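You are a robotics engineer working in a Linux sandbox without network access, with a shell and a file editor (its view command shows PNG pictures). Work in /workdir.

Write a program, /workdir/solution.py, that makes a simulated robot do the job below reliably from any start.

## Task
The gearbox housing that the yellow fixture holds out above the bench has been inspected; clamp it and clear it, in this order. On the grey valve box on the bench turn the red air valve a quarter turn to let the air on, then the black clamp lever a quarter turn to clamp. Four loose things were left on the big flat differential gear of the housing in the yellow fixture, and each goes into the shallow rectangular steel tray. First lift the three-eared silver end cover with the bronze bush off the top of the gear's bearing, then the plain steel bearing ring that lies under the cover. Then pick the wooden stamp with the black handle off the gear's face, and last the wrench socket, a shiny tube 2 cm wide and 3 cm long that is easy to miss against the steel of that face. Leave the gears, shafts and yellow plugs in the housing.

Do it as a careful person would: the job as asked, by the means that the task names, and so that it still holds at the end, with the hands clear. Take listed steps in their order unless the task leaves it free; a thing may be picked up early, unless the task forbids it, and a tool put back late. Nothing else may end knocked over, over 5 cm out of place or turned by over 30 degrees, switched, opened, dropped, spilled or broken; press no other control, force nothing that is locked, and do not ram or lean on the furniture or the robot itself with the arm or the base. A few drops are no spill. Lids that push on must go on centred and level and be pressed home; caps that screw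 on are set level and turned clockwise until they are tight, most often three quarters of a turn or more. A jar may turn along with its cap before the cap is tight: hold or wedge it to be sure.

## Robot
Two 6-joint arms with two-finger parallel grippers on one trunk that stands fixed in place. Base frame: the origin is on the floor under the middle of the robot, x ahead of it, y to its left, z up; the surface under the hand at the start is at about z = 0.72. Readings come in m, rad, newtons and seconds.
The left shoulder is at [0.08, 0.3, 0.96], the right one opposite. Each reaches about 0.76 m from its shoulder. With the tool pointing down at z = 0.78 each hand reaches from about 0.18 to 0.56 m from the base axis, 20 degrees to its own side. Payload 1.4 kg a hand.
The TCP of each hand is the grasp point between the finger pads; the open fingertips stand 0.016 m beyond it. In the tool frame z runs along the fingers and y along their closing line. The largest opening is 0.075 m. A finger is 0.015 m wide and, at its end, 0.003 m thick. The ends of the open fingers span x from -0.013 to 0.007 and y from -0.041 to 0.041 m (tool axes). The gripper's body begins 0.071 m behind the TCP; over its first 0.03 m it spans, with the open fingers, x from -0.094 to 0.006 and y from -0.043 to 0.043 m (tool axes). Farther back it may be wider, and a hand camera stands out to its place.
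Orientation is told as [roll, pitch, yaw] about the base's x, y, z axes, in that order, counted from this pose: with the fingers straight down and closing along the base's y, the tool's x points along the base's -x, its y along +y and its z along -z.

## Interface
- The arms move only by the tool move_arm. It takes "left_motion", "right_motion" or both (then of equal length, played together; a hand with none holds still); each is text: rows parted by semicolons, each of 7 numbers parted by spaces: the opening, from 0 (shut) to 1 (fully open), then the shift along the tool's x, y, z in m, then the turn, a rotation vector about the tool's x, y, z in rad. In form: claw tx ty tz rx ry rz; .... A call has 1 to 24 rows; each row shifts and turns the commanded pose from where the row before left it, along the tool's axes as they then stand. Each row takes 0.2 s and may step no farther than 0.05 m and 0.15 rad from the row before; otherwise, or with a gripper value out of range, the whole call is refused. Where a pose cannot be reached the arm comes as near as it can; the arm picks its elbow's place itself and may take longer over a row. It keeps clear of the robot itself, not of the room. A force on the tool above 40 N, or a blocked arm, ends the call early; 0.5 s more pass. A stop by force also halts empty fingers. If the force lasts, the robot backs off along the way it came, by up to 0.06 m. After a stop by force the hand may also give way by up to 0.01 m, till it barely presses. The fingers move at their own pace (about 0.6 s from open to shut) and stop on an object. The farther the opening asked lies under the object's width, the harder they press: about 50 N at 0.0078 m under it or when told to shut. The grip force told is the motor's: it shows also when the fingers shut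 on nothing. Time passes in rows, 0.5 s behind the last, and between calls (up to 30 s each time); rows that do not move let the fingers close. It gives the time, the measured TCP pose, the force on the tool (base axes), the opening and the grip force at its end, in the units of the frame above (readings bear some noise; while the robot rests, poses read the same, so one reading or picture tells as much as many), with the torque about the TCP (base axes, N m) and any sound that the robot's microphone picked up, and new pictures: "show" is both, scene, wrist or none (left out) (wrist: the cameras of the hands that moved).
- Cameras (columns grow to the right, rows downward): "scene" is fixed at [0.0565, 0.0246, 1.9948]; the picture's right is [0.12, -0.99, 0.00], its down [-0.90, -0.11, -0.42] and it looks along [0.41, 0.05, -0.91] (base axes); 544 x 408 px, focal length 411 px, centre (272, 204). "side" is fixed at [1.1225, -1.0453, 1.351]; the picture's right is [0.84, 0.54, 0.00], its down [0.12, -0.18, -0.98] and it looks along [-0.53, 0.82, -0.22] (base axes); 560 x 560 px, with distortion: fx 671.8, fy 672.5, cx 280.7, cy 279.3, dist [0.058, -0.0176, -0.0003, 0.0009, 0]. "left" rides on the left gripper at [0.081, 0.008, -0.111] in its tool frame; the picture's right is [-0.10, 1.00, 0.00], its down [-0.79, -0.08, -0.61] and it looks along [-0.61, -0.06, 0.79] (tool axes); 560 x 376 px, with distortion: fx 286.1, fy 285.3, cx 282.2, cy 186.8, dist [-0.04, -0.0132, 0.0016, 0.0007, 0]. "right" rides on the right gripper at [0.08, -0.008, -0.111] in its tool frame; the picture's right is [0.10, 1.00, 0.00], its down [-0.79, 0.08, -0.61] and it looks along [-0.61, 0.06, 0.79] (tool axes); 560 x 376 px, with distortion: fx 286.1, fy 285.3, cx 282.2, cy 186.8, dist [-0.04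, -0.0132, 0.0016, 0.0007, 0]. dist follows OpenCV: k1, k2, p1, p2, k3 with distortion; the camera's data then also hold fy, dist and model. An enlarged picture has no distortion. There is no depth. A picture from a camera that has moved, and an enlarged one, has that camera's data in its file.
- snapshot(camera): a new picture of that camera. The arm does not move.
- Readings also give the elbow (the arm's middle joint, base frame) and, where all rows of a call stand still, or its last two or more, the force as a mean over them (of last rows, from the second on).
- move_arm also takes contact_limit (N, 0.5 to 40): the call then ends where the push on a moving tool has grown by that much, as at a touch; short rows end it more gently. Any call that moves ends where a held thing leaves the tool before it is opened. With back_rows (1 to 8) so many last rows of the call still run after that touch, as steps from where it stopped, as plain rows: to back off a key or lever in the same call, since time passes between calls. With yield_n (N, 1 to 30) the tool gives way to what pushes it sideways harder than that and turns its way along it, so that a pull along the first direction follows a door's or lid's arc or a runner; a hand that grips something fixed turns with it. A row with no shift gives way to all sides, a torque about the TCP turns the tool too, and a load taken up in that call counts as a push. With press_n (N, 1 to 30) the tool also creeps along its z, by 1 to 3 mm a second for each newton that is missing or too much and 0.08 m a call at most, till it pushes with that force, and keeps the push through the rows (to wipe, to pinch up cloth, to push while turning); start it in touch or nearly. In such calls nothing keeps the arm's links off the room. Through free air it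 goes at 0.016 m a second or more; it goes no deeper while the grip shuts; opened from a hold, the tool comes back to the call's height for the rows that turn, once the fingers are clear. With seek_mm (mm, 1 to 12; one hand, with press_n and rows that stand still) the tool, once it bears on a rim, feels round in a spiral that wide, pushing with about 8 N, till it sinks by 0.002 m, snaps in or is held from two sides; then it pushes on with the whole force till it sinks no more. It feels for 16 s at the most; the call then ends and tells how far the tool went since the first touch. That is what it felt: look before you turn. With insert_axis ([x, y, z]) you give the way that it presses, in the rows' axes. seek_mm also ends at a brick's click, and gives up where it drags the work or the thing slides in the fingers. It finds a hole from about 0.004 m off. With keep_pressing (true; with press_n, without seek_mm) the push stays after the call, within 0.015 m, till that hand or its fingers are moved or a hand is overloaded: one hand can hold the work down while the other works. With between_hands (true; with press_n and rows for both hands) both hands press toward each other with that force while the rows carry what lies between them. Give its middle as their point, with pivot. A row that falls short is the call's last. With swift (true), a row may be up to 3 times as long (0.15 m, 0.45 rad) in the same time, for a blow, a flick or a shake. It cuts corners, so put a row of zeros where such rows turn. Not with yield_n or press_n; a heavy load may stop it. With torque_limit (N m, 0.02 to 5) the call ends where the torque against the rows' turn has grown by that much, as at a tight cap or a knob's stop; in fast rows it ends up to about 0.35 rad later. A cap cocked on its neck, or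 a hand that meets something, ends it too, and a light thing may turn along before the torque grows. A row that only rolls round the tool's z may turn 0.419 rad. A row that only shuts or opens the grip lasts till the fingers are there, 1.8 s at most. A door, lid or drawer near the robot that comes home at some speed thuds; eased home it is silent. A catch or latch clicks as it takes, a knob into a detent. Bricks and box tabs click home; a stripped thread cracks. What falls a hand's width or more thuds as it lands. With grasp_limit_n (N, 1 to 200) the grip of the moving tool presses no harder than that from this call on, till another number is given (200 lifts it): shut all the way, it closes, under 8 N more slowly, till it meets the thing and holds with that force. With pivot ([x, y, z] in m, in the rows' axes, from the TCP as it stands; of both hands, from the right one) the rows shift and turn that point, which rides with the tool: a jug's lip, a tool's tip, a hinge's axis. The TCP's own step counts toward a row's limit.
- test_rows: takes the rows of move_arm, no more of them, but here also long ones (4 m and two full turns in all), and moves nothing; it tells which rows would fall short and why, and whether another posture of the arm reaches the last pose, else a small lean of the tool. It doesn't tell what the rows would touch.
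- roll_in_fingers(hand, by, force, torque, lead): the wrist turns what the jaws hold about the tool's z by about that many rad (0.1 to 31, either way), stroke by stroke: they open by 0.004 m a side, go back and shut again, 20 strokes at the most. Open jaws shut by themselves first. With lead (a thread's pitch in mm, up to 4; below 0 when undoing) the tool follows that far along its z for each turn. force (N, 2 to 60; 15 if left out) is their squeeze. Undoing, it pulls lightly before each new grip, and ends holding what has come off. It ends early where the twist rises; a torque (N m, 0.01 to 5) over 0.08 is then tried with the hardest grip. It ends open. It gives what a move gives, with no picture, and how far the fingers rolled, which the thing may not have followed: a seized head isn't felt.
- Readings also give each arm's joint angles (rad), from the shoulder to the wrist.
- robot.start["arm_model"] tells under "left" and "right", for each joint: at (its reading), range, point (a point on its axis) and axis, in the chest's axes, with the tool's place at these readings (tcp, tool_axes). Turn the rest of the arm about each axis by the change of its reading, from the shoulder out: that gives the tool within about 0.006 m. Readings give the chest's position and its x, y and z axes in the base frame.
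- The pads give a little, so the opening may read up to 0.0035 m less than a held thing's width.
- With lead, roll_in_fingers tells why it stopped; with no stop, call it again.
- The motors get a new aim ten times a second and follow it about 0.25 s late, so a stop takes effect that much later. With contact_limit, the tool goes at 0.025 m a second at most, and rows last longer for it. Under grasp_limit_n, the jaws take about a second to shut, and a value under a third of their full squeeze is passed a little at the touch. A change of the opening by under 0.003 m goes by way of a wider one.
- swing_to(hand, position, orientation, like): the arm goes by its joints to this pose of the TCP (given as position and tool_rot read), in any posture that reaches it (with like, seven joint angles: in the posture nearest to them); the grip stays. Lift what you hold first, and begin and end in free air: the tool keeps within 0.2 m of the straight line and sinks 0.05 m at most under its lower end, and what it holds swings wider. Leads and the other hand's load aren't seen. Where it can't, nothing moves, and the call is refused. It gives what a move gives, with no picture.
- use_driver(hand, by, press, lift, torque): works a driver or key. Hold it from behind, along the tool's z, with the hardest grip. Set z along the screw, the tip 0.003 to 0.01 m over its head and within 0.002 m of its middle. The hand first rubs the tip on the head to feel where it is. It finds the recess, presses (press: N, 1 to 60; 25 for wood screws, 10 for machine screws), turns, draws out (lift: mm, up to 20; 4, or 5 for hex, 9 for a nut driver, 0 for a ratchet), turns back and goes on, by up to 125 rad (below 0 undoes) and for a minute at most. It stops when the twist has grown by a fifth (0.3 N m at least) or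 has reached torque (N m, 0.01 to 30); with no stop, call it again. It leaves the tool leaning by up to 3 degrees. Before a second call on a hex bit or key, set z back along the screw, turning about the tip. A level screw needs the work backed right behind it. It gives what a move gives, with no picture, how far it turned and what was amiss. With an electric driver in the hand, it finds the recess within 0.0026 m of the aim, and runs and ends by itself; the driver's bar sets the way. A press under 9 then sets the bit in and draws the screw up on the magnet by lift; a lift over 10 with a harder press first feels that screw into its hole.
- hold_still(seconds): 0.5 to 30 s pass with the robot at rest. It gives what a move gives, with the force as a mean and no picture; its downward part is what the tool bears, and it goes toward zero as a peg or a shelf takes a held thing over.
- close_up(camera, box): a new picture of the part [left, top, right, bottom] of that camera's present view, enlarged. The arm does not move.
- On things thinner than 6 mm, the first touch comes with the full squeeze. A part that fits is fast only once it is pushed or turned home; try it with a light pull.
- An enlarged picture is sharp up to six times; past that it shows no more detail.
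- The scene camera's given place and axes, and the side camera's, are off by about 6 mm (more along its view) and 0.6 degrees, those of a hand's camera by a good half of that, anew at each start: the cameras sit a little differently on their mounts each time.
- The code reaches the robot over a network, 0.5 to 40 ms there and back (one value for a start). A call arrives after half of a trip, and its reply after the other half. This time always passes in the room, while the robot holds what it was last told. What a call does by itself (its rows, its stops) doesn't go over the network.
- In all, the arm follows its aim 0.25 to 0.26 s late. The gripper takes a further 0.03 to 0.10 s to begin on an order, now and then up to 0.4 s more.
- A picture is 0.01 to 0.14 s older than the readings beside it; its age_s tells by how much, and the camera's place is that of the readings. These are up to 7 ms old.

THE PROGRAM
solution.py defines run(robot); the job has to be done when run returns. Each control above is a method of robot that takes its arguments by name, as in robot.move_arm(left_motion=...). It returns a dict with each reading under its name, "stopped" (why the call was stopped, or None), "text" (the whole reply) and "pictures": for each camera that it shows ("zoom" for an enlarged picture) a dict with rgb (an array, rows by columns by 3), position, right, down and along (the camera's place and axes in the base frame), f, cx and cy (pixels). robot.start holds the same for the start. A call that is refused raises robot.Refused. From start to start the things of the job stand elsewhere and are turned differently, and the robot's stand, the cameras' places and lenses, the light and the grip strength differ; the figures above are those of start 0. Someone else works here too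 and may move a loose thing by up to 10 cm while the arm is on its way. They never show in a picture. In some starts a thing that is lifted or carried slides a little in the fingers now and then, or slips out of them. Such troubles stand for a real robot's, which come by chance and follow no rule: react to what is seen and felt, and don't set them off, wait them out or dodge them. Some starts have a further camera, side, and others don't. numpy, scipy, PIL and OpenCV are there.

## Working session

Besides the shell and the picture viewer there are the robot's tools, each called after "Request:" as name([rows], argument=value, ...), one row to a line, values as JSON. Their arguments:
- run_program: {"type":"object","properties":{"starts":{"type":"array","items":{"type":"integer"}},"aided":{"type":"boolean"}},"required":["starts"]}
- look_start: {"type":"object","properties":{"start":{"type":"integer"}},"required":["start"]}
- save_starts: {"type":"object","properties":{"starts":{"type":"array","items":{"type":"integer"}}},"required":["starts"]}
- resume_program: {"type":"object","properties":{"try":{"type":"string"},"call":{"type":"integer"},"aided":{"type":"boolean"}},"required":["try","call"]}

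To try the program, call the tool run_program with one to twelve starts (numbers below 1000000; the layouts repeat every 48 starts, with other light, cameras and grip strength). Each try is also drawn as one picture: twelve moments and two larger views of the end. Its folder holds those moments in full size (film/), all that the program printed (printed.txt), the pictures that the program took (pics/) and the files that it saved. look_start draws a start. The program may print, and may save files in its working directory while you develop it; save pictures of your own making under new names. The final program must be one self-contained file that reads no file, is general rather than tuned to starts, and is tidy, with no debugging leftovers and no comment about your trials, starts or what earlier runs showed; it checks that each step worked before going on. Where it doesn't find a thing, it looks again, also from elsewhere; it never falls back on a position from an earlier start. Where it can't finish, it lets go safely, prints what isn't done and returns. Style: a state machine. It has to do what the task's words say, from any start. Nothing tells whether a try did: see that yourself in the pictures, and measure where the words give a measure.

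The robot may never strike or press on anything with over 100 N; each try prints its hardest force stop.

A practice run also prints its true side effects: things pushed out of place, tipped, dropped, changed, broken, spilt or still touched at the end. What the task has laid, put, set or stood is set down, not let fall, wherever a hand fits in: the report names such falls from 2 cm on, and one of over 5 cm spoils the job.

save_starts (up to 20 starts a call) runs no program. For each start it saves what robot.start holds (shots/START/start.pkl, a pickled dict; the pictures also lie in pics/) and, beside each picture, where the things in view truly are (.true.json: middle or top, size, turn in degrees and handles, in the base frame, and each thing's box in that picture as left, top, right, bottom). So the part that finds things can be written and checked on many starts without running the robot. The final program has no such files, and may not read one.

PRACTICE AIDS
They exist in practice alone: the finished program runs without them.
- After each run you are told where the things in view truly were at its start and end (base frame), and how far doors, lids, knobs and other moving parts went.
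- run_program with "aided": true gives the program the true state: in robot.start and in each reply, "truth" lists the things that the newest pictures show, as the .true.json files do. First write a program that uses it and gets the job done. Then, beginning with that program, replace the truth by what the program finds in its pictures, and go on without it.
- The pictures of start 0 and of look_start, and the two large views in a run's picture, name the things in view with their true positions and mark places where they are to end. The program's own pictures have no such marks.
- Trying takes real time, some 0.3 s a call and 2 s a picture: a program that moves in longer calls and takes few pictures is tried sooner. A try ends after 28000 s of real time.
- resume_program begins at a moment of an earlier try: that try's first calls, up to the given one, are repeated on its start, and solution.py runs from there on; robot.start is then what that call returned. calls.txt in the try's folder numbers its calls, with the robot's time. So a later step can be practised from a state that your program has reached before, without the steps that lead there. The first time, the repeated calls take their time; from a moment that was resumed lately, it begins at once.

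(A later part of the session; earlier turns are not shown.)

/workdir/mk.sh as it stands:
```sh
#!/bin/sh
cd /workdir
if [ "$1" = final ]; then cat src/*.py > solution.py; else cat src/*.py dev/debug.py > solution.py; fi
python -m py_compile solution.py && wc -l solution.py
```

View /workdir/runs/081_start8043/film.png

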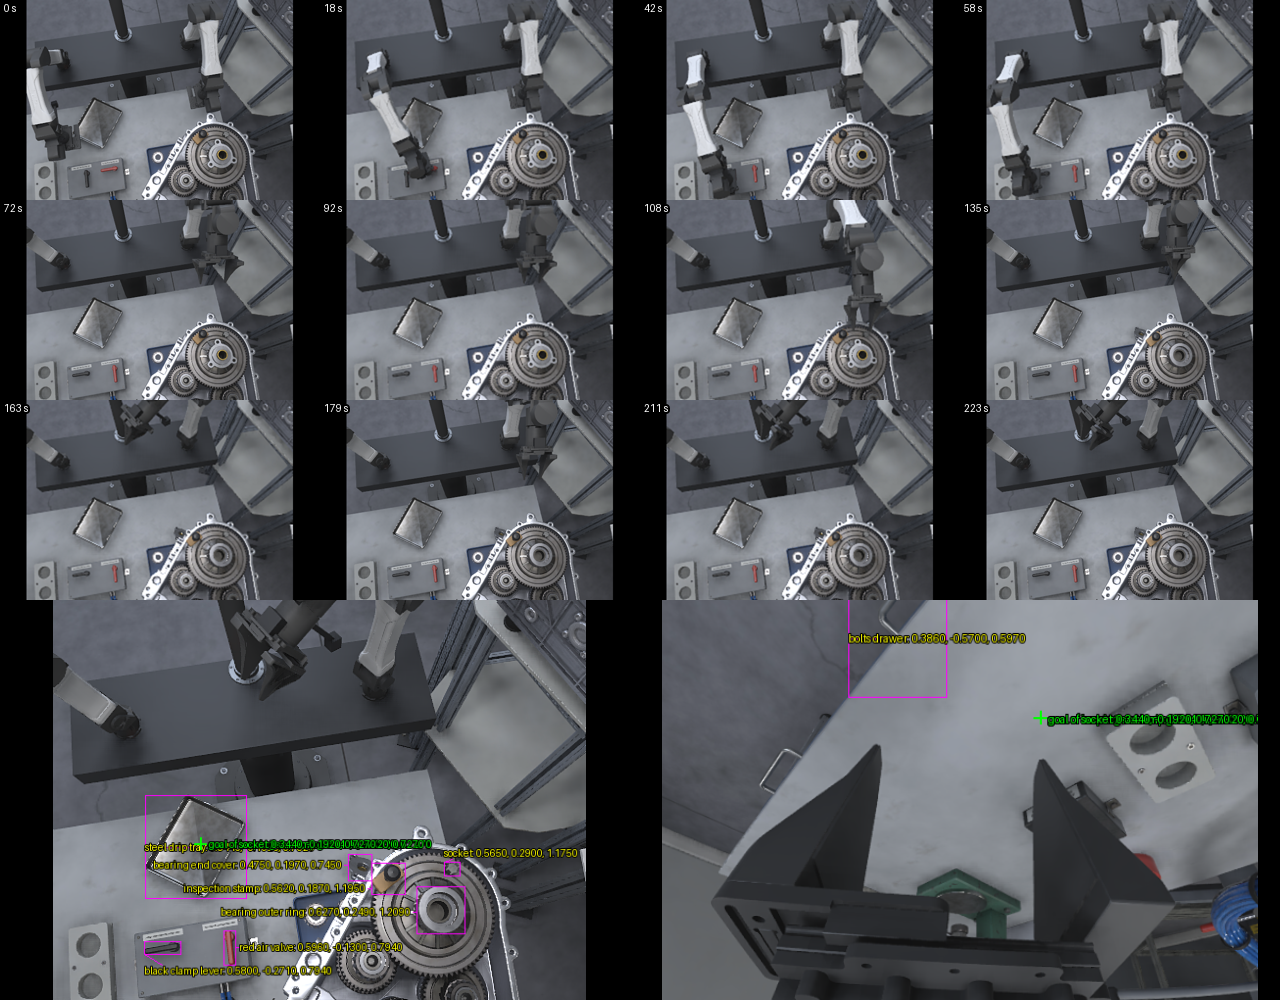

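```bash
cd /workdir && cat /tmp/sheet.py; cat dev/sh.py | head -30; for s in 8039 8043 8055 8059; do echo $s; ls runs/081_start$s/pics/*.png | sed 's/.*pics\///; s/.png//' | tr '\n' ' '; echo; done; nproc; for d in runs/0[4-8]*; do n=$(grep -c "left the tool" $d/printed.txt 2>/dev/null); [ "$n" -gt 0 ] && echo -n "$(basename $d | sed 's/start//'):$n:$(grep -c 'All done' $d/printed.txt) "; done
```

```text
import sys, cv2, numpy as np
d=sys.argv[1]; out=sys.argv[2]; names=sys.argv[3:]
ims=[]
for n in names:
    im=cv2.imread(f'{d}/pics/{n}.png'); s=min(400/im.shape[1],300/im.shape[0]); im=cv2.resize(im,None,fx=s,fy=s,interpolation=cv2.INTER_AREA)
    c=np.zeros((300,400,3),np.uint8); c[:im.shape[0],:im.shape[1]]=im[:300,:400]; cv2.putText(c,n,(5,15),0,0.5,(0,255,255),1); ims.append(c)
while len(ims)%4: ims.append(np.zeros((300,400,3),np.uint8))
cv2.imwrite(out,np.vstack([np.hstack(ims[i:i+4]) for i in range(0,len(ims),4)]))
import sys,cv2,glob,numpy as np
from util import sheet
run=sys.argv[1]; ns=[int(a) for a in sys.argv[2].split(',')]; cols=int(sys.argv[3]) if len(sys.argv)>3 else 3; sc=float(sys.argv[4]) if len(sys.argv)>4 else 0.55
d=glob.glob(f'/workdir/runs/{run}')[0]
ims=[cv2.resize(cv2.imread(glob.glob(f'{d}/**/d{n:03d}.jpg',recursive=True)[0]),None,fx=sc,fy=sc,interpolation=cv2.INTER_AREA) for n in ns]
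sheet(ims,cols,'/tmp/v/a.png',rgb=False)
8039
000_left 000_right 000_scene 000_side 001_zoom 002_zoom 003_zoom 007_right 036_right 056_right 075_right 079_scene 081_scene 083_scene 088_left 091_scene 092_zoom 094_left 098_left 103_left 106_left 119_scene 120_zoom 125_left 137_left 139_scene 140_zoom 142_left 145_left 150_left 153_left 167_scene 168_zoom 170_scene 171_zoom 173_scene 174_zoom 175_zoom 178_left 182_left 186_left 190_left 207_scene 208_zoom 210_scene 211_zoom 213_scene 214_zoom 215_zoom 218_left 221_left 224_scene 225_zoom 227_scene 228_zoom 230_scene 231_zoom 232_zoom 235_left 238_left 241_scene 242_zoom 244_scene 245_zoom 247_scene 248_zoom 249_zoom 252_left 255_left 257_scene 258_zoom 260_scene 261_zoom 263_scene 264_zoom 265_zoom 268_left 271_left 273_scene 274_zoom 276_left 
8043
000_left 000_right 000_scene 000_side 001_zoom 002_zoom 003_zoom 007_right 035_right 061_right 065_scene 067_scene 069_scene 074_left 077_scene 078_zoom 080_left 084_left 089_left 093_left 109_scene 110_zoom 111_zoom 114_scene 115_zoom 116_zoom 119_scene 120_zoom 121_zoom 124_scene 125_zoom 127_left 128_scene 129_zoom 130_zoom 133_scene 134_zoom 135_zoom 138_scene 139_zoom 140_zoom 141_zoom 
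8055
000_left 000_right 000_scene 000_side 001_zoom 002_zoom 003_zoom 007_right 035_right 053_right 076_right 080_scene 082_scene 084_scene 089_left 092_scene 093_zoom 095_left 099_left 104_left 107_left 119_scene 120_zoom 128_scene 129_zoom 130_zoom 133_scene 134_zoom 135_zoom 138_scene 139_zoom 140_zoom 141_zoom 145_scene 146_zoom 148_left 150_scene 151_zoom 153_left 154_scene 155_zoom 156_zoom 159_scene 160_zoom 161_zoom 162_zoom 167_left 170_left 173_left 175_scene 176_zoom 178_left 181_left 186_left 189_scene 190_zoom 192_left 195_left 200_left 203_left 217_scene 218_zoom 220_left 223_left 228_left 231_left 239_scene 240_zoom 244_left 247_left 258_left 260_scene 261_zoom 263_left 264_scene 265_zoom 267_scene 268_zoom 270_scene 271_zoom 272_zoom 274_scene 275_zoom 277_left 280_left 283_scene 284_zoom 286_left 289_left 293_left 296_scene 297_zoom 299_left 302_left 306_left 309_scene 310_zoom 312_left 315_left 319_left 322_scene 323_zoom 325_left 328_left 332_left 335_scene 336_zoom 338_left 341_left 345_left 348_scene 349_zoom 351_left 354_left 358_left 
8059
000_left 000_right 000_scene 000_side 001_zoom 002_zoom 003_zoom 005_zoom 006_zoom 009_right 037_right 057_right 080_right 084_scene 086_scene 088_scene 093_left 096_scene 097_zoom 099_left 103_left 108_left 111_left 123_scene 124_zoom 125_zoom 131_scene 132_zoom 133_zoom 135_scene 136_zoom 137_zoom 139_scene 140_zoom 141_zoom 142_zoom 145_scene 146_zoom 148_left 149_scene 150_zoom 151_zoom 153_scene 154_zoom 155_zoom 157_scene 158_zoom 159_zoom 160_zoom 
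2
042_10:1:0 043_52:1:0 046_26:1:0 051_3009:1:0 051_3015:1:1 056_3038:1:1 056_3039:2:1 056_3043:1:0 058_0:1:0 058_5:1:0 058_7:1:0 060_3009:2:1 063_0:1:0 063_11:1:0 063_7:1:0 065_3009:1:0 065_4017:1:0 066_19:1:0 066_6010:1:1 066_6045:1:1 067_6008:1:0 068_7011:1:1 069_7030:1:1 070_2004:2:1 071_2003:1:1 071_2023:1:1 071_2043:1:1 072_2013:2:1 072_2029:1:0 074_2010:1:0 074_2038:2:1 074_2046:1:1 075_2010:1:1 080_8028:2:1 080_8048:1:1 081_8019:1:1 081_8039:1:0 081_8043:1:0 081_8055:1:0 081_8059:1:0 
```

```bash
cd /workdir && python /tmp/sheet.py runs/081_start8043 /tmp/a1.png 089_left 093_left 109_scene 111_zoom && python /tmp/sheet.py runs/081_start8039 /tmp/a2.png 153_left 175_zoom 190_left 215_zoom && python /tmp/sheet.py runs/081_start8055 /tmp/a3.png 146_zoom 218_zoom 275_zoom 293_left && python /tmp/sheet.py runs/081_start8059 /tmp/a4.png 111_left 123_scene 131_scene 141_zoom && python -c "
import cv2,numpy as np
cv2.imwrite('/tmp/s1.png',np.vstack([cv2.imread(f'/tmp/a{k}.png') for k in (1,2,3,4)]))"; sed -n 95,112p runs/081_start8059/calls.txt | tr '\n' ';'
```

```text
95 132.8 s move_arm;96 134.2 s move_arm;97 135.5 s move_arm;98 137.0 s move_arm;99 138.3 s move_arm;100 139.4 s move_arm;101 142.8 s move_arm;102 142.8 s snapshot;103 144.1 s close_up;104 144.4 s close_up;105 151.5 s move_arm;106 152.6 s move_arm;107 153.3 s swing_to;108 157.1 s move_arm;109 157.1 s snapshot;110 158.2 s close_up;111 158.6 s close_up;112 161.1 s move_arm;
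```

View /tmp/s1.png

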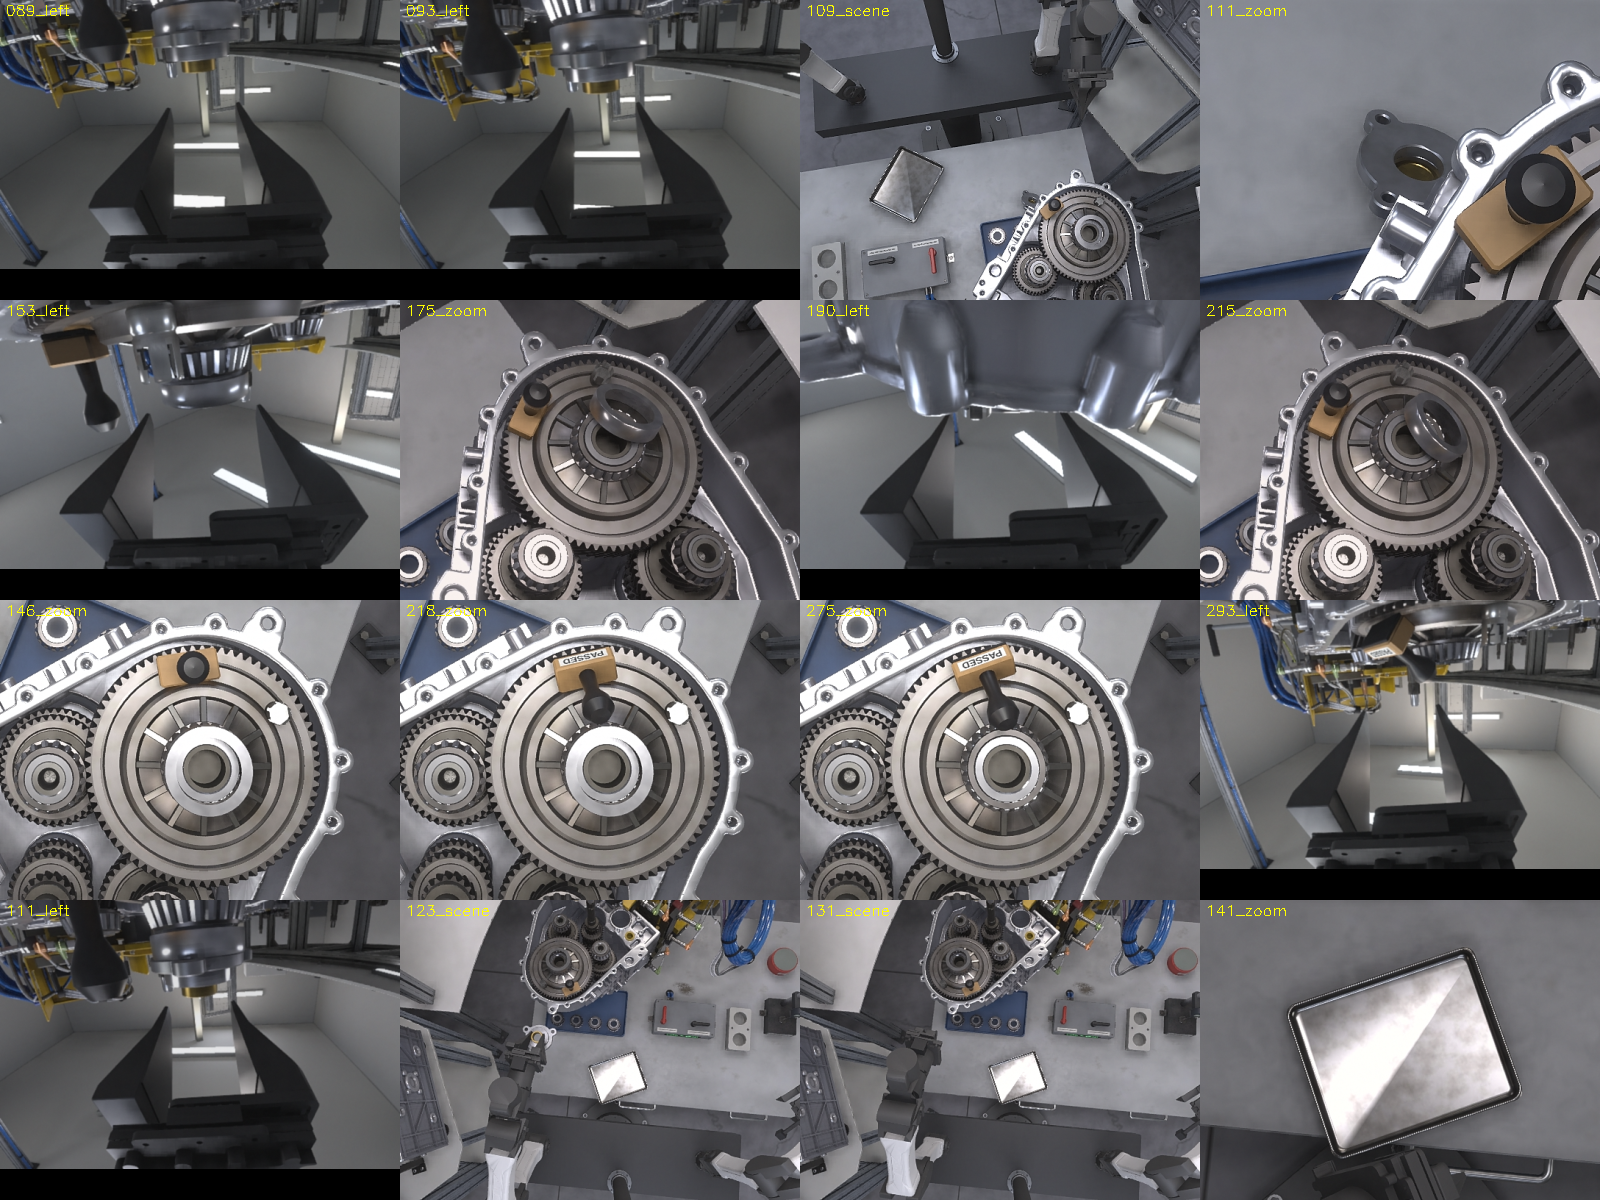

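```bash
cd /workdir && python /tmp/sheet.py runs/081_start8055 /tmp/a1.png 130_zoom 176_zoom 178_left 181_left 186_left 190_zoom 192_left 195_left 200_left 203_left 218_zoom 231_left && cp /tmp/a1.png /tmp/s1.png; awk '$3!="move_arm" && $3!="hold_still"{printf "%s:%s:%s ",$1,$2,substr($4,1,2)}' runs/081_start8055/calls.txt | tr ' ' '\n' | grep -v ':mo\|:ho' | sed -n 22,72p | tr '\n' ' '
```

```text
107:167.5:cl 108:167.9:cl 110:180.6:sn 111:181.6:cl 112:182.2:cl 114:193.8:sn 115:194.6:cl 116:195.0:cl 117:204.3:cl 119:219.2:sn 120:219.3:cl 122:222.8:sn 124:224.2:sn 125:224.3:cl 127:228.0:sn 128:230.3:sn 129:231.1:cl 130:231.6:cl 132:243.4:sn 133:244.2:cl 134:244.6:cl 135:254.4:cl 139:274.5:sn 142:281.1:sn 144:289.8:sn 146:294.8:sn 147:294.8:cl 149:297.3:sn 152:300.3:sn 156:320.0:sn 159:325.4:sn 160:325.4:cl 162:328.4:sn 165:332.4:sn 169:348.9:sn 172:353.3:sn 185:371.9:sn 186:371.9:cl 188:374.6:sn 191:377.3:sn 195:391.9:sn 198:395.8:sn 206:408.9:sn 207:409.8:cl 211:423.8:sn 214:427.8:sn 224:442.3:sn 226:447.7:sn 227:447.7:cl 229:450.2:sn 230:451.3:sn 
```

View /tmp/s1.png

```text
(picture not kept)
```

```bash
cd /workdir && cat dev/util.py | head -50; echo ------; cat dev/hook4.py; echo -----; cat dev/hook3.py | head -40; cat runs/081_start8055/pics/200_left.json; cat dev/ed.py
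```

```text
import numpy as np, pickle, json, glob, cv2
def load(s):
    d=pickle.load(open(f'/workdir/shots/{s}/start.pkl','rb'))
    T={}
    for f in glob.glob(f'/workdir/shots/{s}/pics/*.true.json'):
        for t in json.load(open(f))['things']: T[t['name']]=t
    return d,T
def loadpic(path):
    c=json.load(open(path.replace('.png','.json')))
    for k in ('position','right','down','along','dist'):
        if k in c: c[k]=np.array(c[k])
    c['rgb']=cv2.imread(path)[...,::-1].copy()
    return c
def proj(c,P):
    d=np.asarray(P,float)-c['position']; z=d@c['along']; x=d@c['right']/z; y=d@c['down']/z
    if 'dist' in c:
        k1,k2,p1,p2,k3=c['dist']; r=x*x+y*y; g=1+k1*r+k2*r*r+k3*r**3
        x,y=x*g+2*p1*x*y+p2*(r+2*x*x), y*g+p1*(r+2*y*y)+2*p2*x*y
    return np.stack([c['cx']+c['f']*x,c['cy']+c.get('fy',c['f'])*y],-1)
def rectify(c,ctr,z,half,res):
    n=int(2*half/res); g=(np.arange(n)-(n-1)/2)*res
    X=ctr[0]-g[:,None]+0*g[None]; Y=ctr[1]-g[None]+0*g[:,None]
    uv=proj(c,np.stack([X,Y,X*0+z],-1)).astype(np.float32)-0.5
    return cv2.remap(c['rgb'],uv[...,0],uv[...,1],cv2.INTER_CUBIC)
def sheet(ims,n,path,rgb=True):
    ims=list(ims); h=max(i.shape[0] for i in ims); w=max(i.shape[1] for i in ims)
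    ims=[np.pad(i if i.ndim==3 else np.dstack([i]*3),((0,h-i.shape[0]),(0,w-i.shape[1]),(0,0))) for i in ims]
    while len(ims)%n: ims.append(ims[0]*0)
    o=np.vstack([np.hstack(ims[i:i+n]) for i in range(0,len(ims),n)])
    cv2.imwrite(path,o[...,::-1] if rgb else o)
def circle(c,r,z,n=72):
    a=np.linspace(0,2*np.pi,n+1); return np.stack([c[0]+r*np.cos(a),c[1]+r*np.sin(a),a*0+z],-1)
def poly(im,c,P,col=(255,0,0),s=1):
    P=np.asarray(P); ok=(P-c['position'])@c['along']>0.02
    uv=(proj(c,P)*s-0.5)*16
    for i in range(len(P)-1):
        if ok[i] and ok[i+1] and np.abs(uv[i:i+2]).max()<1e5: cv2.line(im,tuple(uv[i].astype(int)),tuple(uv[i+1].astype(int)),col,1,cv2.LINE_AA,4)
def rect(t,z,hx=.085,hy=.105):
    a=np.radians(t['yaw']); u=np.array([np.cos(a),np.sin(a),0]); v=np.array([-np.sin(a),np.cos(a),0]); c=np.array([*t['centre'][:2],z])
    K=[c+hx*i*u+hy*j*v for i,j in ((1,1),(1,-1),(-1,-1),(-1,1),(1,1))]
    return np.concatenate([np.linspace(K[i],K[i+1],10) for i in range(4)])
------

_sv = Job.survey
def _s2(self):
    _sv(self); self.turned = 2; return self.leave_levers
_s2.__name__ = 'survey'; Job.survey = _s2
_rs = Job.resume
def _r2(self):
    return None if self.cell.next_part() is self.cell.stamp else _rs(self)
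_r2.__name__ = 'resume'; Job.resume = _r2
-----

import random, os
_B = random.Random(os.urandom(4)).uniform(-0.009, -0.001)
_sv = Job.survey
def _s2(self):
    _sv(self); self.turned = 2; print('beyond', _B); return self.leave_levers
_s2.__name__ = 'survey'; Job.survey = _s2
_sh = Job.shut
def _sh2(self, arrived):
    self.grip = self.grip._replace(widths=(0.015, 0.075)); _sh(self, True); print('width', self.hand.width())
Job.shut = _sh2
_pg = Ways.plan_grip
def _pg2(self, part):
    global HOLDS
    HOLDS = ((_B, 0.0),) if part is self.cell.ring else ((0.008, 0.006),)
    return best(self.grips(part))
Ways.plan_grip = _pg2
_rs = Job.resume
def _r2(self):
    return None if self.cell.next_part() is self.cell.stamp else _rs(self)
_r2.__name__ = 'resume'; Job.resume = _r2
Job.recover = lambda self: None
{"position": [0.3924, 0.2755, 1.2048], "right": [0.1149, 0.9931, 0.022], "down": [-0.2676, 0.0096, 0.9634], "along": [0.9567, -0.1166, 0.2669], "f": 286.1, "cx": 282.2, "cy": 186.8, "fy": 285.3, "dist": [-0.04, -0.0132, 0.0016, 0.0007, 0], "model": "radial", "age_s": 0.034}def sub(f,a,b):
    f='/workdir/src/'+{'g':'10_geometry.py','s':'20_shapes.py','v':'30_vision.py','a':'40_arm.py','j':'70_job.py','c':'50_cell.py','w':'60_ways.py'}.get(f,f)
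    s=open(f).read(); assert s.count(a)==1,(f,a,s.count(a)); open(f,'w').write(s.replace(a,b))
def between(f,a,z,b):
    f='/workdir/src/'+{'g':'10_geometry.py','s':'20_shapes.py','v':'30_vision.py','a':'40_arm.py','j':'70_job.py','c':'50_cell.py','w':'60_ways.py'}.get(f,f)
    s=open(f).read(); assert s.count(a)==1,(f,a,s.count(a)); i=s.index(a); k=s.index(z,i+1); open(f,'w').write(s[:i]+b+s[k:])
g,s,v,a,j,c,w='gsvajcw'
```

```bash
cd /workdir && ./mk.sh
```

```text
1954 solution.py
```

Request:
run_program(starts=[8055,8039,8043,8059], aided=true)

```text
start 8055: the program ran to its end; ended at 375 s after 235 calls; force stops 0; side effects: none; picture: runs/082_start8055/film.png
truly, at the start (base frame, m): red air valve middle [0.53, -0.146, 0.794], turned to 0.0 degrees (shut 0.0, open 90.0); black clamp lever middle [0.546, -0.255, 0.794], turned to 90.0 degrees (shut 0.0, open 90.0); bearing end cover middle [0.58, 0.246, 1.227], turned -90.0 degrees; steel drip tray middle [0.364, -0.158, 0.732], turned -87.0 degrees; bearing outer ring middle [0.577, 0.249, 1.209], turned -90.0 degrees; inspection stamp middle [0.508, 0.208, 1.195], turned -59.0 degrees; socket middle [0.515, 0.29, 1.175], turned -90.0 degrees; taper roller bearing middle [0.51, 0.31, 0.735], turned -90.0 degrees; taper roller bearing middle [0.51, 0.23, 0.735], turned -60.0 degrees; taper roller bearing middle [0.51, 0.15, 0.735], turned -30.0 degrees; blue parts tray middle [0.56, 0.19, 0.729], turned -90.0 degrees; taper roller bearing middle [0.51, 0.07, 0.735], turned 0.0 degrees; differential gear middle [0.577, 0.249, 1.111], turned -39.0 degrees; plugs drawer middle [0.336, -0.07, 0.597], slid to 0.0 (shut 0.0, open 0.36); gauge plunger middle [0.59, -0.63, 0.801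], slid to -0.0 (shut 0.0, open 0.037); bolts drawer middle [0.336, -0.57, 0.597], slid to 0.0 (shut 0.0, open 0.36)
truly, at the end (base frame, m): red air valve middle [0.546, -0.13, 0.794], turned to 90.0 degrees (shut 0.0, open 90.0); black clamp lever middle [0.53, -0.271, 0.794], turned to -0.0 degrees (shut 0.0, open 90.0); bearing end cover middle [0.403, -0.173, 0.734], turned -144.0 degrees; steel drip tray middle [0.364, -0.158, 0.732], turned -87.0 degrees; bearing outer ring middle [0.313, -0.137, 0.732], turned -141.0 degrees; inspection stamp middle [0.521, 0.116, 0.744], turned -162.0 degrees; socket middle [0.515, 0.29, 1.175], turned -90.0 degrees; differential gear middle [0.577, 0.249, 1.111], turned -39.0 degrees; short-pinion output shaft middle [0.632, 0.135, 1.082], turned -22.0 degrees; gauge lifting lever middle [0.595, -0.674, 0.858], turned to -0.0 degrees (shut 0.0, open 60.0); gauge plunger middle [0.59, -0.63, 0.801], slid to -0.0 (shut 0.0, open 0.037); bolts drawer middle [0.336, -0.57, 0.597], slid to 0.0 (shut 0.0, open 0.36); wide-gear output shaft middle [0.708, 0.261, 1.079], turned -5.0 degrees; gearbox housing middle [0.656, 0.218, 1.061], turned -39.0 degrees; yellow dust plug middle [0.693, 0.053, 1.151], turned -66.0 degrees; input shaft middle [0.168, 0.66, 1.357], turned -16.0 degrees
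truly, parts that move: red air valve turns from 0 (shut) to 90 (open) degrees: 0 at the start, 0 to 90 on the way, 90 at the end; black clamp lever turns from 0 (shut) to 90 (open) degrees: 90 at the start, -0 to 90 on the way, -0 at the end; plugs drawer slides from 0 (shut) to 360 (open) mm: 0 at the start, 0 to 0 on the way, 0 at the end; gauge plunger slides from 0 (shut) to 37 (open) mm: -0 at the start, -0 to -0 on the way, -0 at the end; bolts drawer slides from 0 (shut) to 360 (open) mm: 0 at the start, 0 to 0 on the way, 0 at the end; gauge lifting lever turns from 0 (shut) to 60 (open) degrees: -0 at the start, -0 to -0 on the way, -0 at the end; bronze bush slides from 0 (shut) to 11 (open) mm: 0 at the start, 0 to 0 on the way, 0 at the end; yellow clamp jaw slides from -3 (shut) to 40 (open) mm: 0.7 at the start, 0.7 to 0.7 on the way, 0.7 at the end
Setback: the fingers did not get the bearing ring.
Setback: the left arm stopped in row 3 (left hand): the held thing left the tool; the commanded pose is now the measured one.
Not done: the stamp, the socket.
[374.9] END real 345

start 8039: the program ran to its end; ended at 465 s after 287 calls; force stops 0; side effects: none; picture: runs/082_start8039/film.png
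truly, at the start (base frame, m): red air valve middle [0.58, -0.146, 0.794], turned to 0.0 degrees (shut 0.0, open 90.0); black clamp lever middle [0.596, -0.255, 0.794], turned to 90.0 degrees (shut 0.0, open 90.0); bearing end cover middle [0.63, 0.246, 1.227], turned -90.0 degrees; steel drip tray middle [0.365, 0.022, 0.732], turned -149.0 degrees; bearing outer ring middle [0.627, 0.249, 1.209], turned -90.0 degrees; inspection stamp middle [0.558, 0.208, 1.195], turned -59.0 degrees; socket middle [0.565, 0.29, 1.175], turned -90.0 degrees; taper roller bearing middle [0.56, 0.31, 0.735], turned -90.0 degrees; taper roller bearing middle [0.56, 0.23, 0.735], turned -60.0 degrees; taper roller bearing middle [0.56, 0.15, 0.735], turned -30.0 degrees; blue parts tray middle [0.61, 0.19, 0.729], turned -90.0 degrees; plugs drawer middle [0.386, -0.07, 0.597], slid to 0.0 (shut 0.0, open 0.36); taper roller bearing middle [0.56, 0.07, 0.735], turned 0.0 degrees; differential gear middle [0.627, 0.249, 1.111], turned -39.0 degrees; gauge plunger middle [0.64, -0.63, 0.801], slid to -0.0 (shut 0.0, open 0.037)
truly, at the end (base frame, m): red air valve middle [0.596, -0.13, 0.794], turned to 90.0 degrees (shut 0.0, open 90.0); black clamp lever middle [0.58, -0.271, 0.794], turned to -0.0 degrees (shut 0.0, open 90.0); bearing end cover middle [0.402, -0.007, 0.734], turned -134.0 degrees; steel drip tray middle [0.365, 0.022, 0.732], turned -149.0 degrees; bearing outer ring middle [0.313, 0.041, 0.732], turned -115.0 degrees; inspection stamp middle [0.371, 0.089, 0.758], turned -93.0 degrees; socket middle [0.362, -0.071, 0.738], turned -119.0 degrees; differential gear middle [0.627, 0.249, 1.111], turned -39.0 degrees; taper roller bearing middle [0.56, 0.23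, 0.735], turned -60.0 degrees; taper roller bearing middle [0.56, 0.15, 0.735], turned -30.0 degrees; short-pinion output shaft middle [0.682, 0.135, 1.082], turned -22.0 degrees; bronze bush middle [0.402, -0.007, 0.745], slid to 0.0 (shut 0.0, open 0.011); blue parts tray middle [0.61, 0.19, 0.729], turned -90.0 degrees; taper roller bearing middle [0.56, 0.07, 0.735], turned 0.0 degrees; gearbox housing middle [0.706, 0.218, 1.061], turned -39.0 degrees; wide-gear output shaft middle [0.758, 0.261, 1.079], turned -5.0 degrees
truly, parts that move: red air valve turns from 0 (shut) to 90 (open) degrees: 0 at the start, 0 to 90 on the way, 90 at the end; black clamp lever turns from 0 (shut) to 90 (open) degrees: 90 at the start, -0 to 90 on the way, -0 at the end; plugs drawer slides from 0 (shut) to 360 (open) mm: 0 at the start, 0 to 0 on the way, 0 at the end; gauge plunger slides from 0 (shut) to 37 (open) mm: -0 at the start, -0 to -0 on the way, -0 at the end; bronze bush slides from 0 (shut) to 11 (open) mm: 0 at the start, 0 to 0 on the way, 0 at the end; bolts drawer slides from 0 (shut) to 360 (open) mm: 0 at the start, 0 to 0 on the way, 0 at the end; yellow clamp jaw slides from -3 (shut) to 40 (open) mm: 0.7 at the start, 0.7 to 0.7 on the way, 0.7 at the end; gauge lifting lever turns from 0 (shut) to 60 (open) degrees: -0 at the start, -0 to -0 on the way, -0 at the end
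Setback: the left arm stopped in row 22 (left hand): the held thing left the tool; the commanded pose is now the measured one.
All done.
[464.8] END real 374

start 8043: the program ran to its end; ended at 430 s after 254 calls; force stops 0; side effects: none; picture: runs/082_start8043/film.png
truly, at the start (base frame, m): red air valve middle [0.58, -0.146, 0.794], turned to 0.0 degrees (shut 0.0, open 90.0); black clamp lever middle [0.596, -0.255, 0.794], turned to 90.0 degrees (shut 0.0, open 90.0); bearing end cover middle [0.63, 0.246, 1.227], turned -90.0 degrees; steel drip tray middle [0.344, -0.192, 0.732], turned 55.0 degrees; bearing outer ring middle [0.627, 0.249, 1.209], turned -90.0 degrees; inspection stamp middle [0.558, 0.208, 1.195], turned -59.0 degrees; socket middle [0.565, 0.29, 1.175], turned -90.0 degrees; taper roller bearing middle [0.56, 0.31, 0.735], turned -90.0 degrees; taper roller bearing middle [0.56, 0.23, 0.735], turned -60.0 degrees; taper roller bearing middle [0.56, 0.15, 0.735], turned -30.0 degrees; blue parts tray middle [0.61, 0.19, 0.729], turned -90.0 degrees; plugs drawer middle [0.386, -0.07, 0.597], slid to 0.0 (shut 0.0, open 0.36); taper roller bearing middle [0.56, 0.07, 0.735], turned 0.0 degrees; bolts drawer middle [0.386, -0.57, 0.597], slid to 0.0 (shut 0.0, open 0.36); differential gear middle [0.627, 0.249, 1.111], turned -39.0 degrees; gauge power key middle [0.628, -0.63, 0.855], slid to -0.0 (shut 0.0, open 0.002)
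truly, at the end (base frame, m): red air valve middle [0.596, -0.13, 0.794], turned to 90.0 degrees (shut 0.0, open 90.0); black clamp lever middle [0.58, -0.271, 0.794], turned to -0.0 degrees (shut 0.0, open 90.0); bearing end cover middle [0.366, -0.229, 0.734], turned -180.0 degrees; steel drip tray middle [0.344, -0.192, 0.732], turned 55.0 degrees; bearing outer ring middle [0.318, -0.141, 0.732], turned -112.0 degrees; inspection stamp middle [0.275, -0.196, 0.758], turned -137.0 degrees; socket middle [0.401, -0.166, 0.738], turned 171.0 degrees; differential gear middle [0.627, 0.249, 1.111], turned -39.0 degrees; taper roller bearing middle [0.56, 0.23, 0.735], turned -60.0 degrees; taper roller bearing middle [0.56, 0.31, 0.735], turned -90.0 degrees; taper roller bearing middle [0.56, 0.15, 0.735], turned -30.0 degrees; short-pinion output shaft middle [0.682, 0.135, 1.082], turned -22.0 degrees; blue parts tray middle [0.61, 0.19, 0.729], turned -90.0 degrees; taper roller bearing middle [0.56, 0.07, 0.735], turned 0.0 degrees; bronze bush middle [0.366, -0.229, 0.745], slid to 0.0 (shut 0.0, open 0.011); gauge power key middle [0.628, -0.63, 0.855], slid to -0.0 (shut 0.0, open 0.002)
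truly, parts that move: red air valve turns from 0 (shut) to 90 (open) degrees: 0 at the start, 0 to 90 on the way, 90 at the end; black clamp lever turns from 0 (shut) to 90 (open) degrees: 90 at the start, -0 to 90 on the way, -0 at the end; plugs drawer slides from 0 (shut) to 360 (open) mm: 0 at the start, 0 to 0 on the way, 0 at the end; bolts drawer slides from 0 (shut) to 360 (open) mm: 0 at the start, 0 to 0 on the way, 0 at the end; gauge power key slides from 0 (shut) to 2 (open) mm: -0 at the start, -0 to -0 on the way, -0 at the end; gauge plunger slides from 0 (shut) to 37 (open) mm: -0 at the start, -0 to -0 on the way, -0 at the end; gauge lifting lever turns from 0 (shut) to 60 (open) degrees: -0 at the start, -0 to -0 on the way, -0 at the end; bronze bush slides from 0 (shut) to 11 (open) mm: 0 at the start, 0 to 0 on the way, 0 at the end
All done.
[429.9] END real 354

start 8059: the program ran to its end; ended at 388 s after 246 calls; force stops 0; side effects: none; picture: runs/082_start8059/film.png
truly, at the start (base frame, m): red air valve middle [0.58, -0.146, 0.794], turned to 0.0 degrees (shut 0.0, open 90.0); black clamp lever middle [0.596, -0.255, 0.794], turned to 90.0 degrees (shut 0.0, open 90.0); bearing end cover middle [0.63, 0.246, 1.227], turned -90.0 degrees; steel drip tray middle [0.337, 0.033, 0.732], turned -156.0 degrees; bearing outer ring middle [0.627, 0.249, 1.209], turned -90.0 degrees; inspection stamp middle [0.558, 0.208, 1.195], turned -59.0 degrees; socket middle [0.565, 0.29, 1.175], turned -90.0 degrees; taper roller bearing middle [0.56, 0.31, 0.735], turned -90.0 degrees; taper roller bearing middle [0.56, 0.23, 0.735], turned -60.0 degrees; taper roller bearing middle [0.56, 0.15, 0.735], turned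 -30.0 degrees; blue parts tray middle [0.61, 0.19, 0.729], turned -90.0 degrees; plugs drawer middle [0.386, -0.07, 0.597], slid to 0.0 (shut 0.0, open 0.36); taper roller bearing middle [0.56, 0.07, 0.735], turned 0.0 degrees; bolts drawer middle [0.386, -0.57, 0.597], slid to 0.0 (shut 0.0, open 0.36); differential gear middle [0.627, 0.249, 1.111], turned -39.0 degrees; gauge plunger middle [0.64, -0.63, 0.801], slid to -0.0 (shut 0.0, open 0.037)
truly, at the end (base frame, m): red air valve middle [0.596, -0.13, 0.794], turned to 90.0 degrees (shut 0.0, open 90.0); black clamp lever middle [0.58, -0.271, 0.794], turned to -0.0 degrees (shut 0.0, open 90.0); bearing end cover middle [0.371, 0.011, 0.734], turned -134.0 degrees; steel drip tray middle [0.337, 0.033, 0.732], turned -156.0 degrees; bearing outer ring middle [0.29, 0.067, 0.732], turned -128.0 degrees; inspection stamp middle [0.349, 0.101, 0.758], turned -109.0 degrees; socket middle [0.328, -0.047, 0.738], turned -136.0 degrees; differential gear middle [0.627, 0.249, 1.111], turned -39.0 degrees; taper roller bearing middle [0.56, 0.31, 0.735], turned -90.0 degrees; taper roller bearing middle [0.56, 0.23, 0.735], turned -60.0 degrees; taper roller bearing middle [0.56, 0.15, 0.735], turned -30.0 degrees; bronze bush middle [0.371, 0.011, 0.745], slid to 0.0 (shut 0.0, open 0.011); short-pinion output shaft middle [0.682, 0.135, 1.082], turned -22.0 degrees; blue parts tray middle [0.61, 0.19, 0.729], turned -90.0 degrees; taper roller bearing middle [0.56, 0.07, 0.735], turned 0.0 degrees; gearbox housing middle [0.706, 0.218, 1.061], turned -39.0 degrees
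truly, parts that move: red air valve turns from 0 (shut) to 90 (open) degrees: 0 at the start, 0 to 90 on the way, 90 at the end; black clamp lever turns from 0 (shut) to 90 (open) degrees: 90 at the start, -0 to 90 on the way, -0 at the end; plugs drawer slides from 0 (shut) to 360 (open) mm: 0 at the start, 0 to 0 on the way, 0 at the end; bolts drawer slides from 0 (shut) to 360 (open) mm: 0 at the start, 0 to 0 on the way, 0 at the end; gauge plunger slides from 0 (shut) to 37 (open) mm: -0 at the start, -0 to -0 on the way, -0 at the end; bronze bush slides from 0 (shut) to 11 (open) mm: 0 at the start, 0 to 0 on the way, 0 at the end; yellow clamp jaw slides from -3 (shut) to 40 (open) mm: 0.7 at the start, 0.7 to 0.7 on the way, 0.7 at the end; gauge lifting lever turns from 0 (shut) to 60 (open) degrees: -0 at the start, -0 to -0 on the way, -0 at the end
All done.
[387.9] END real 324
```

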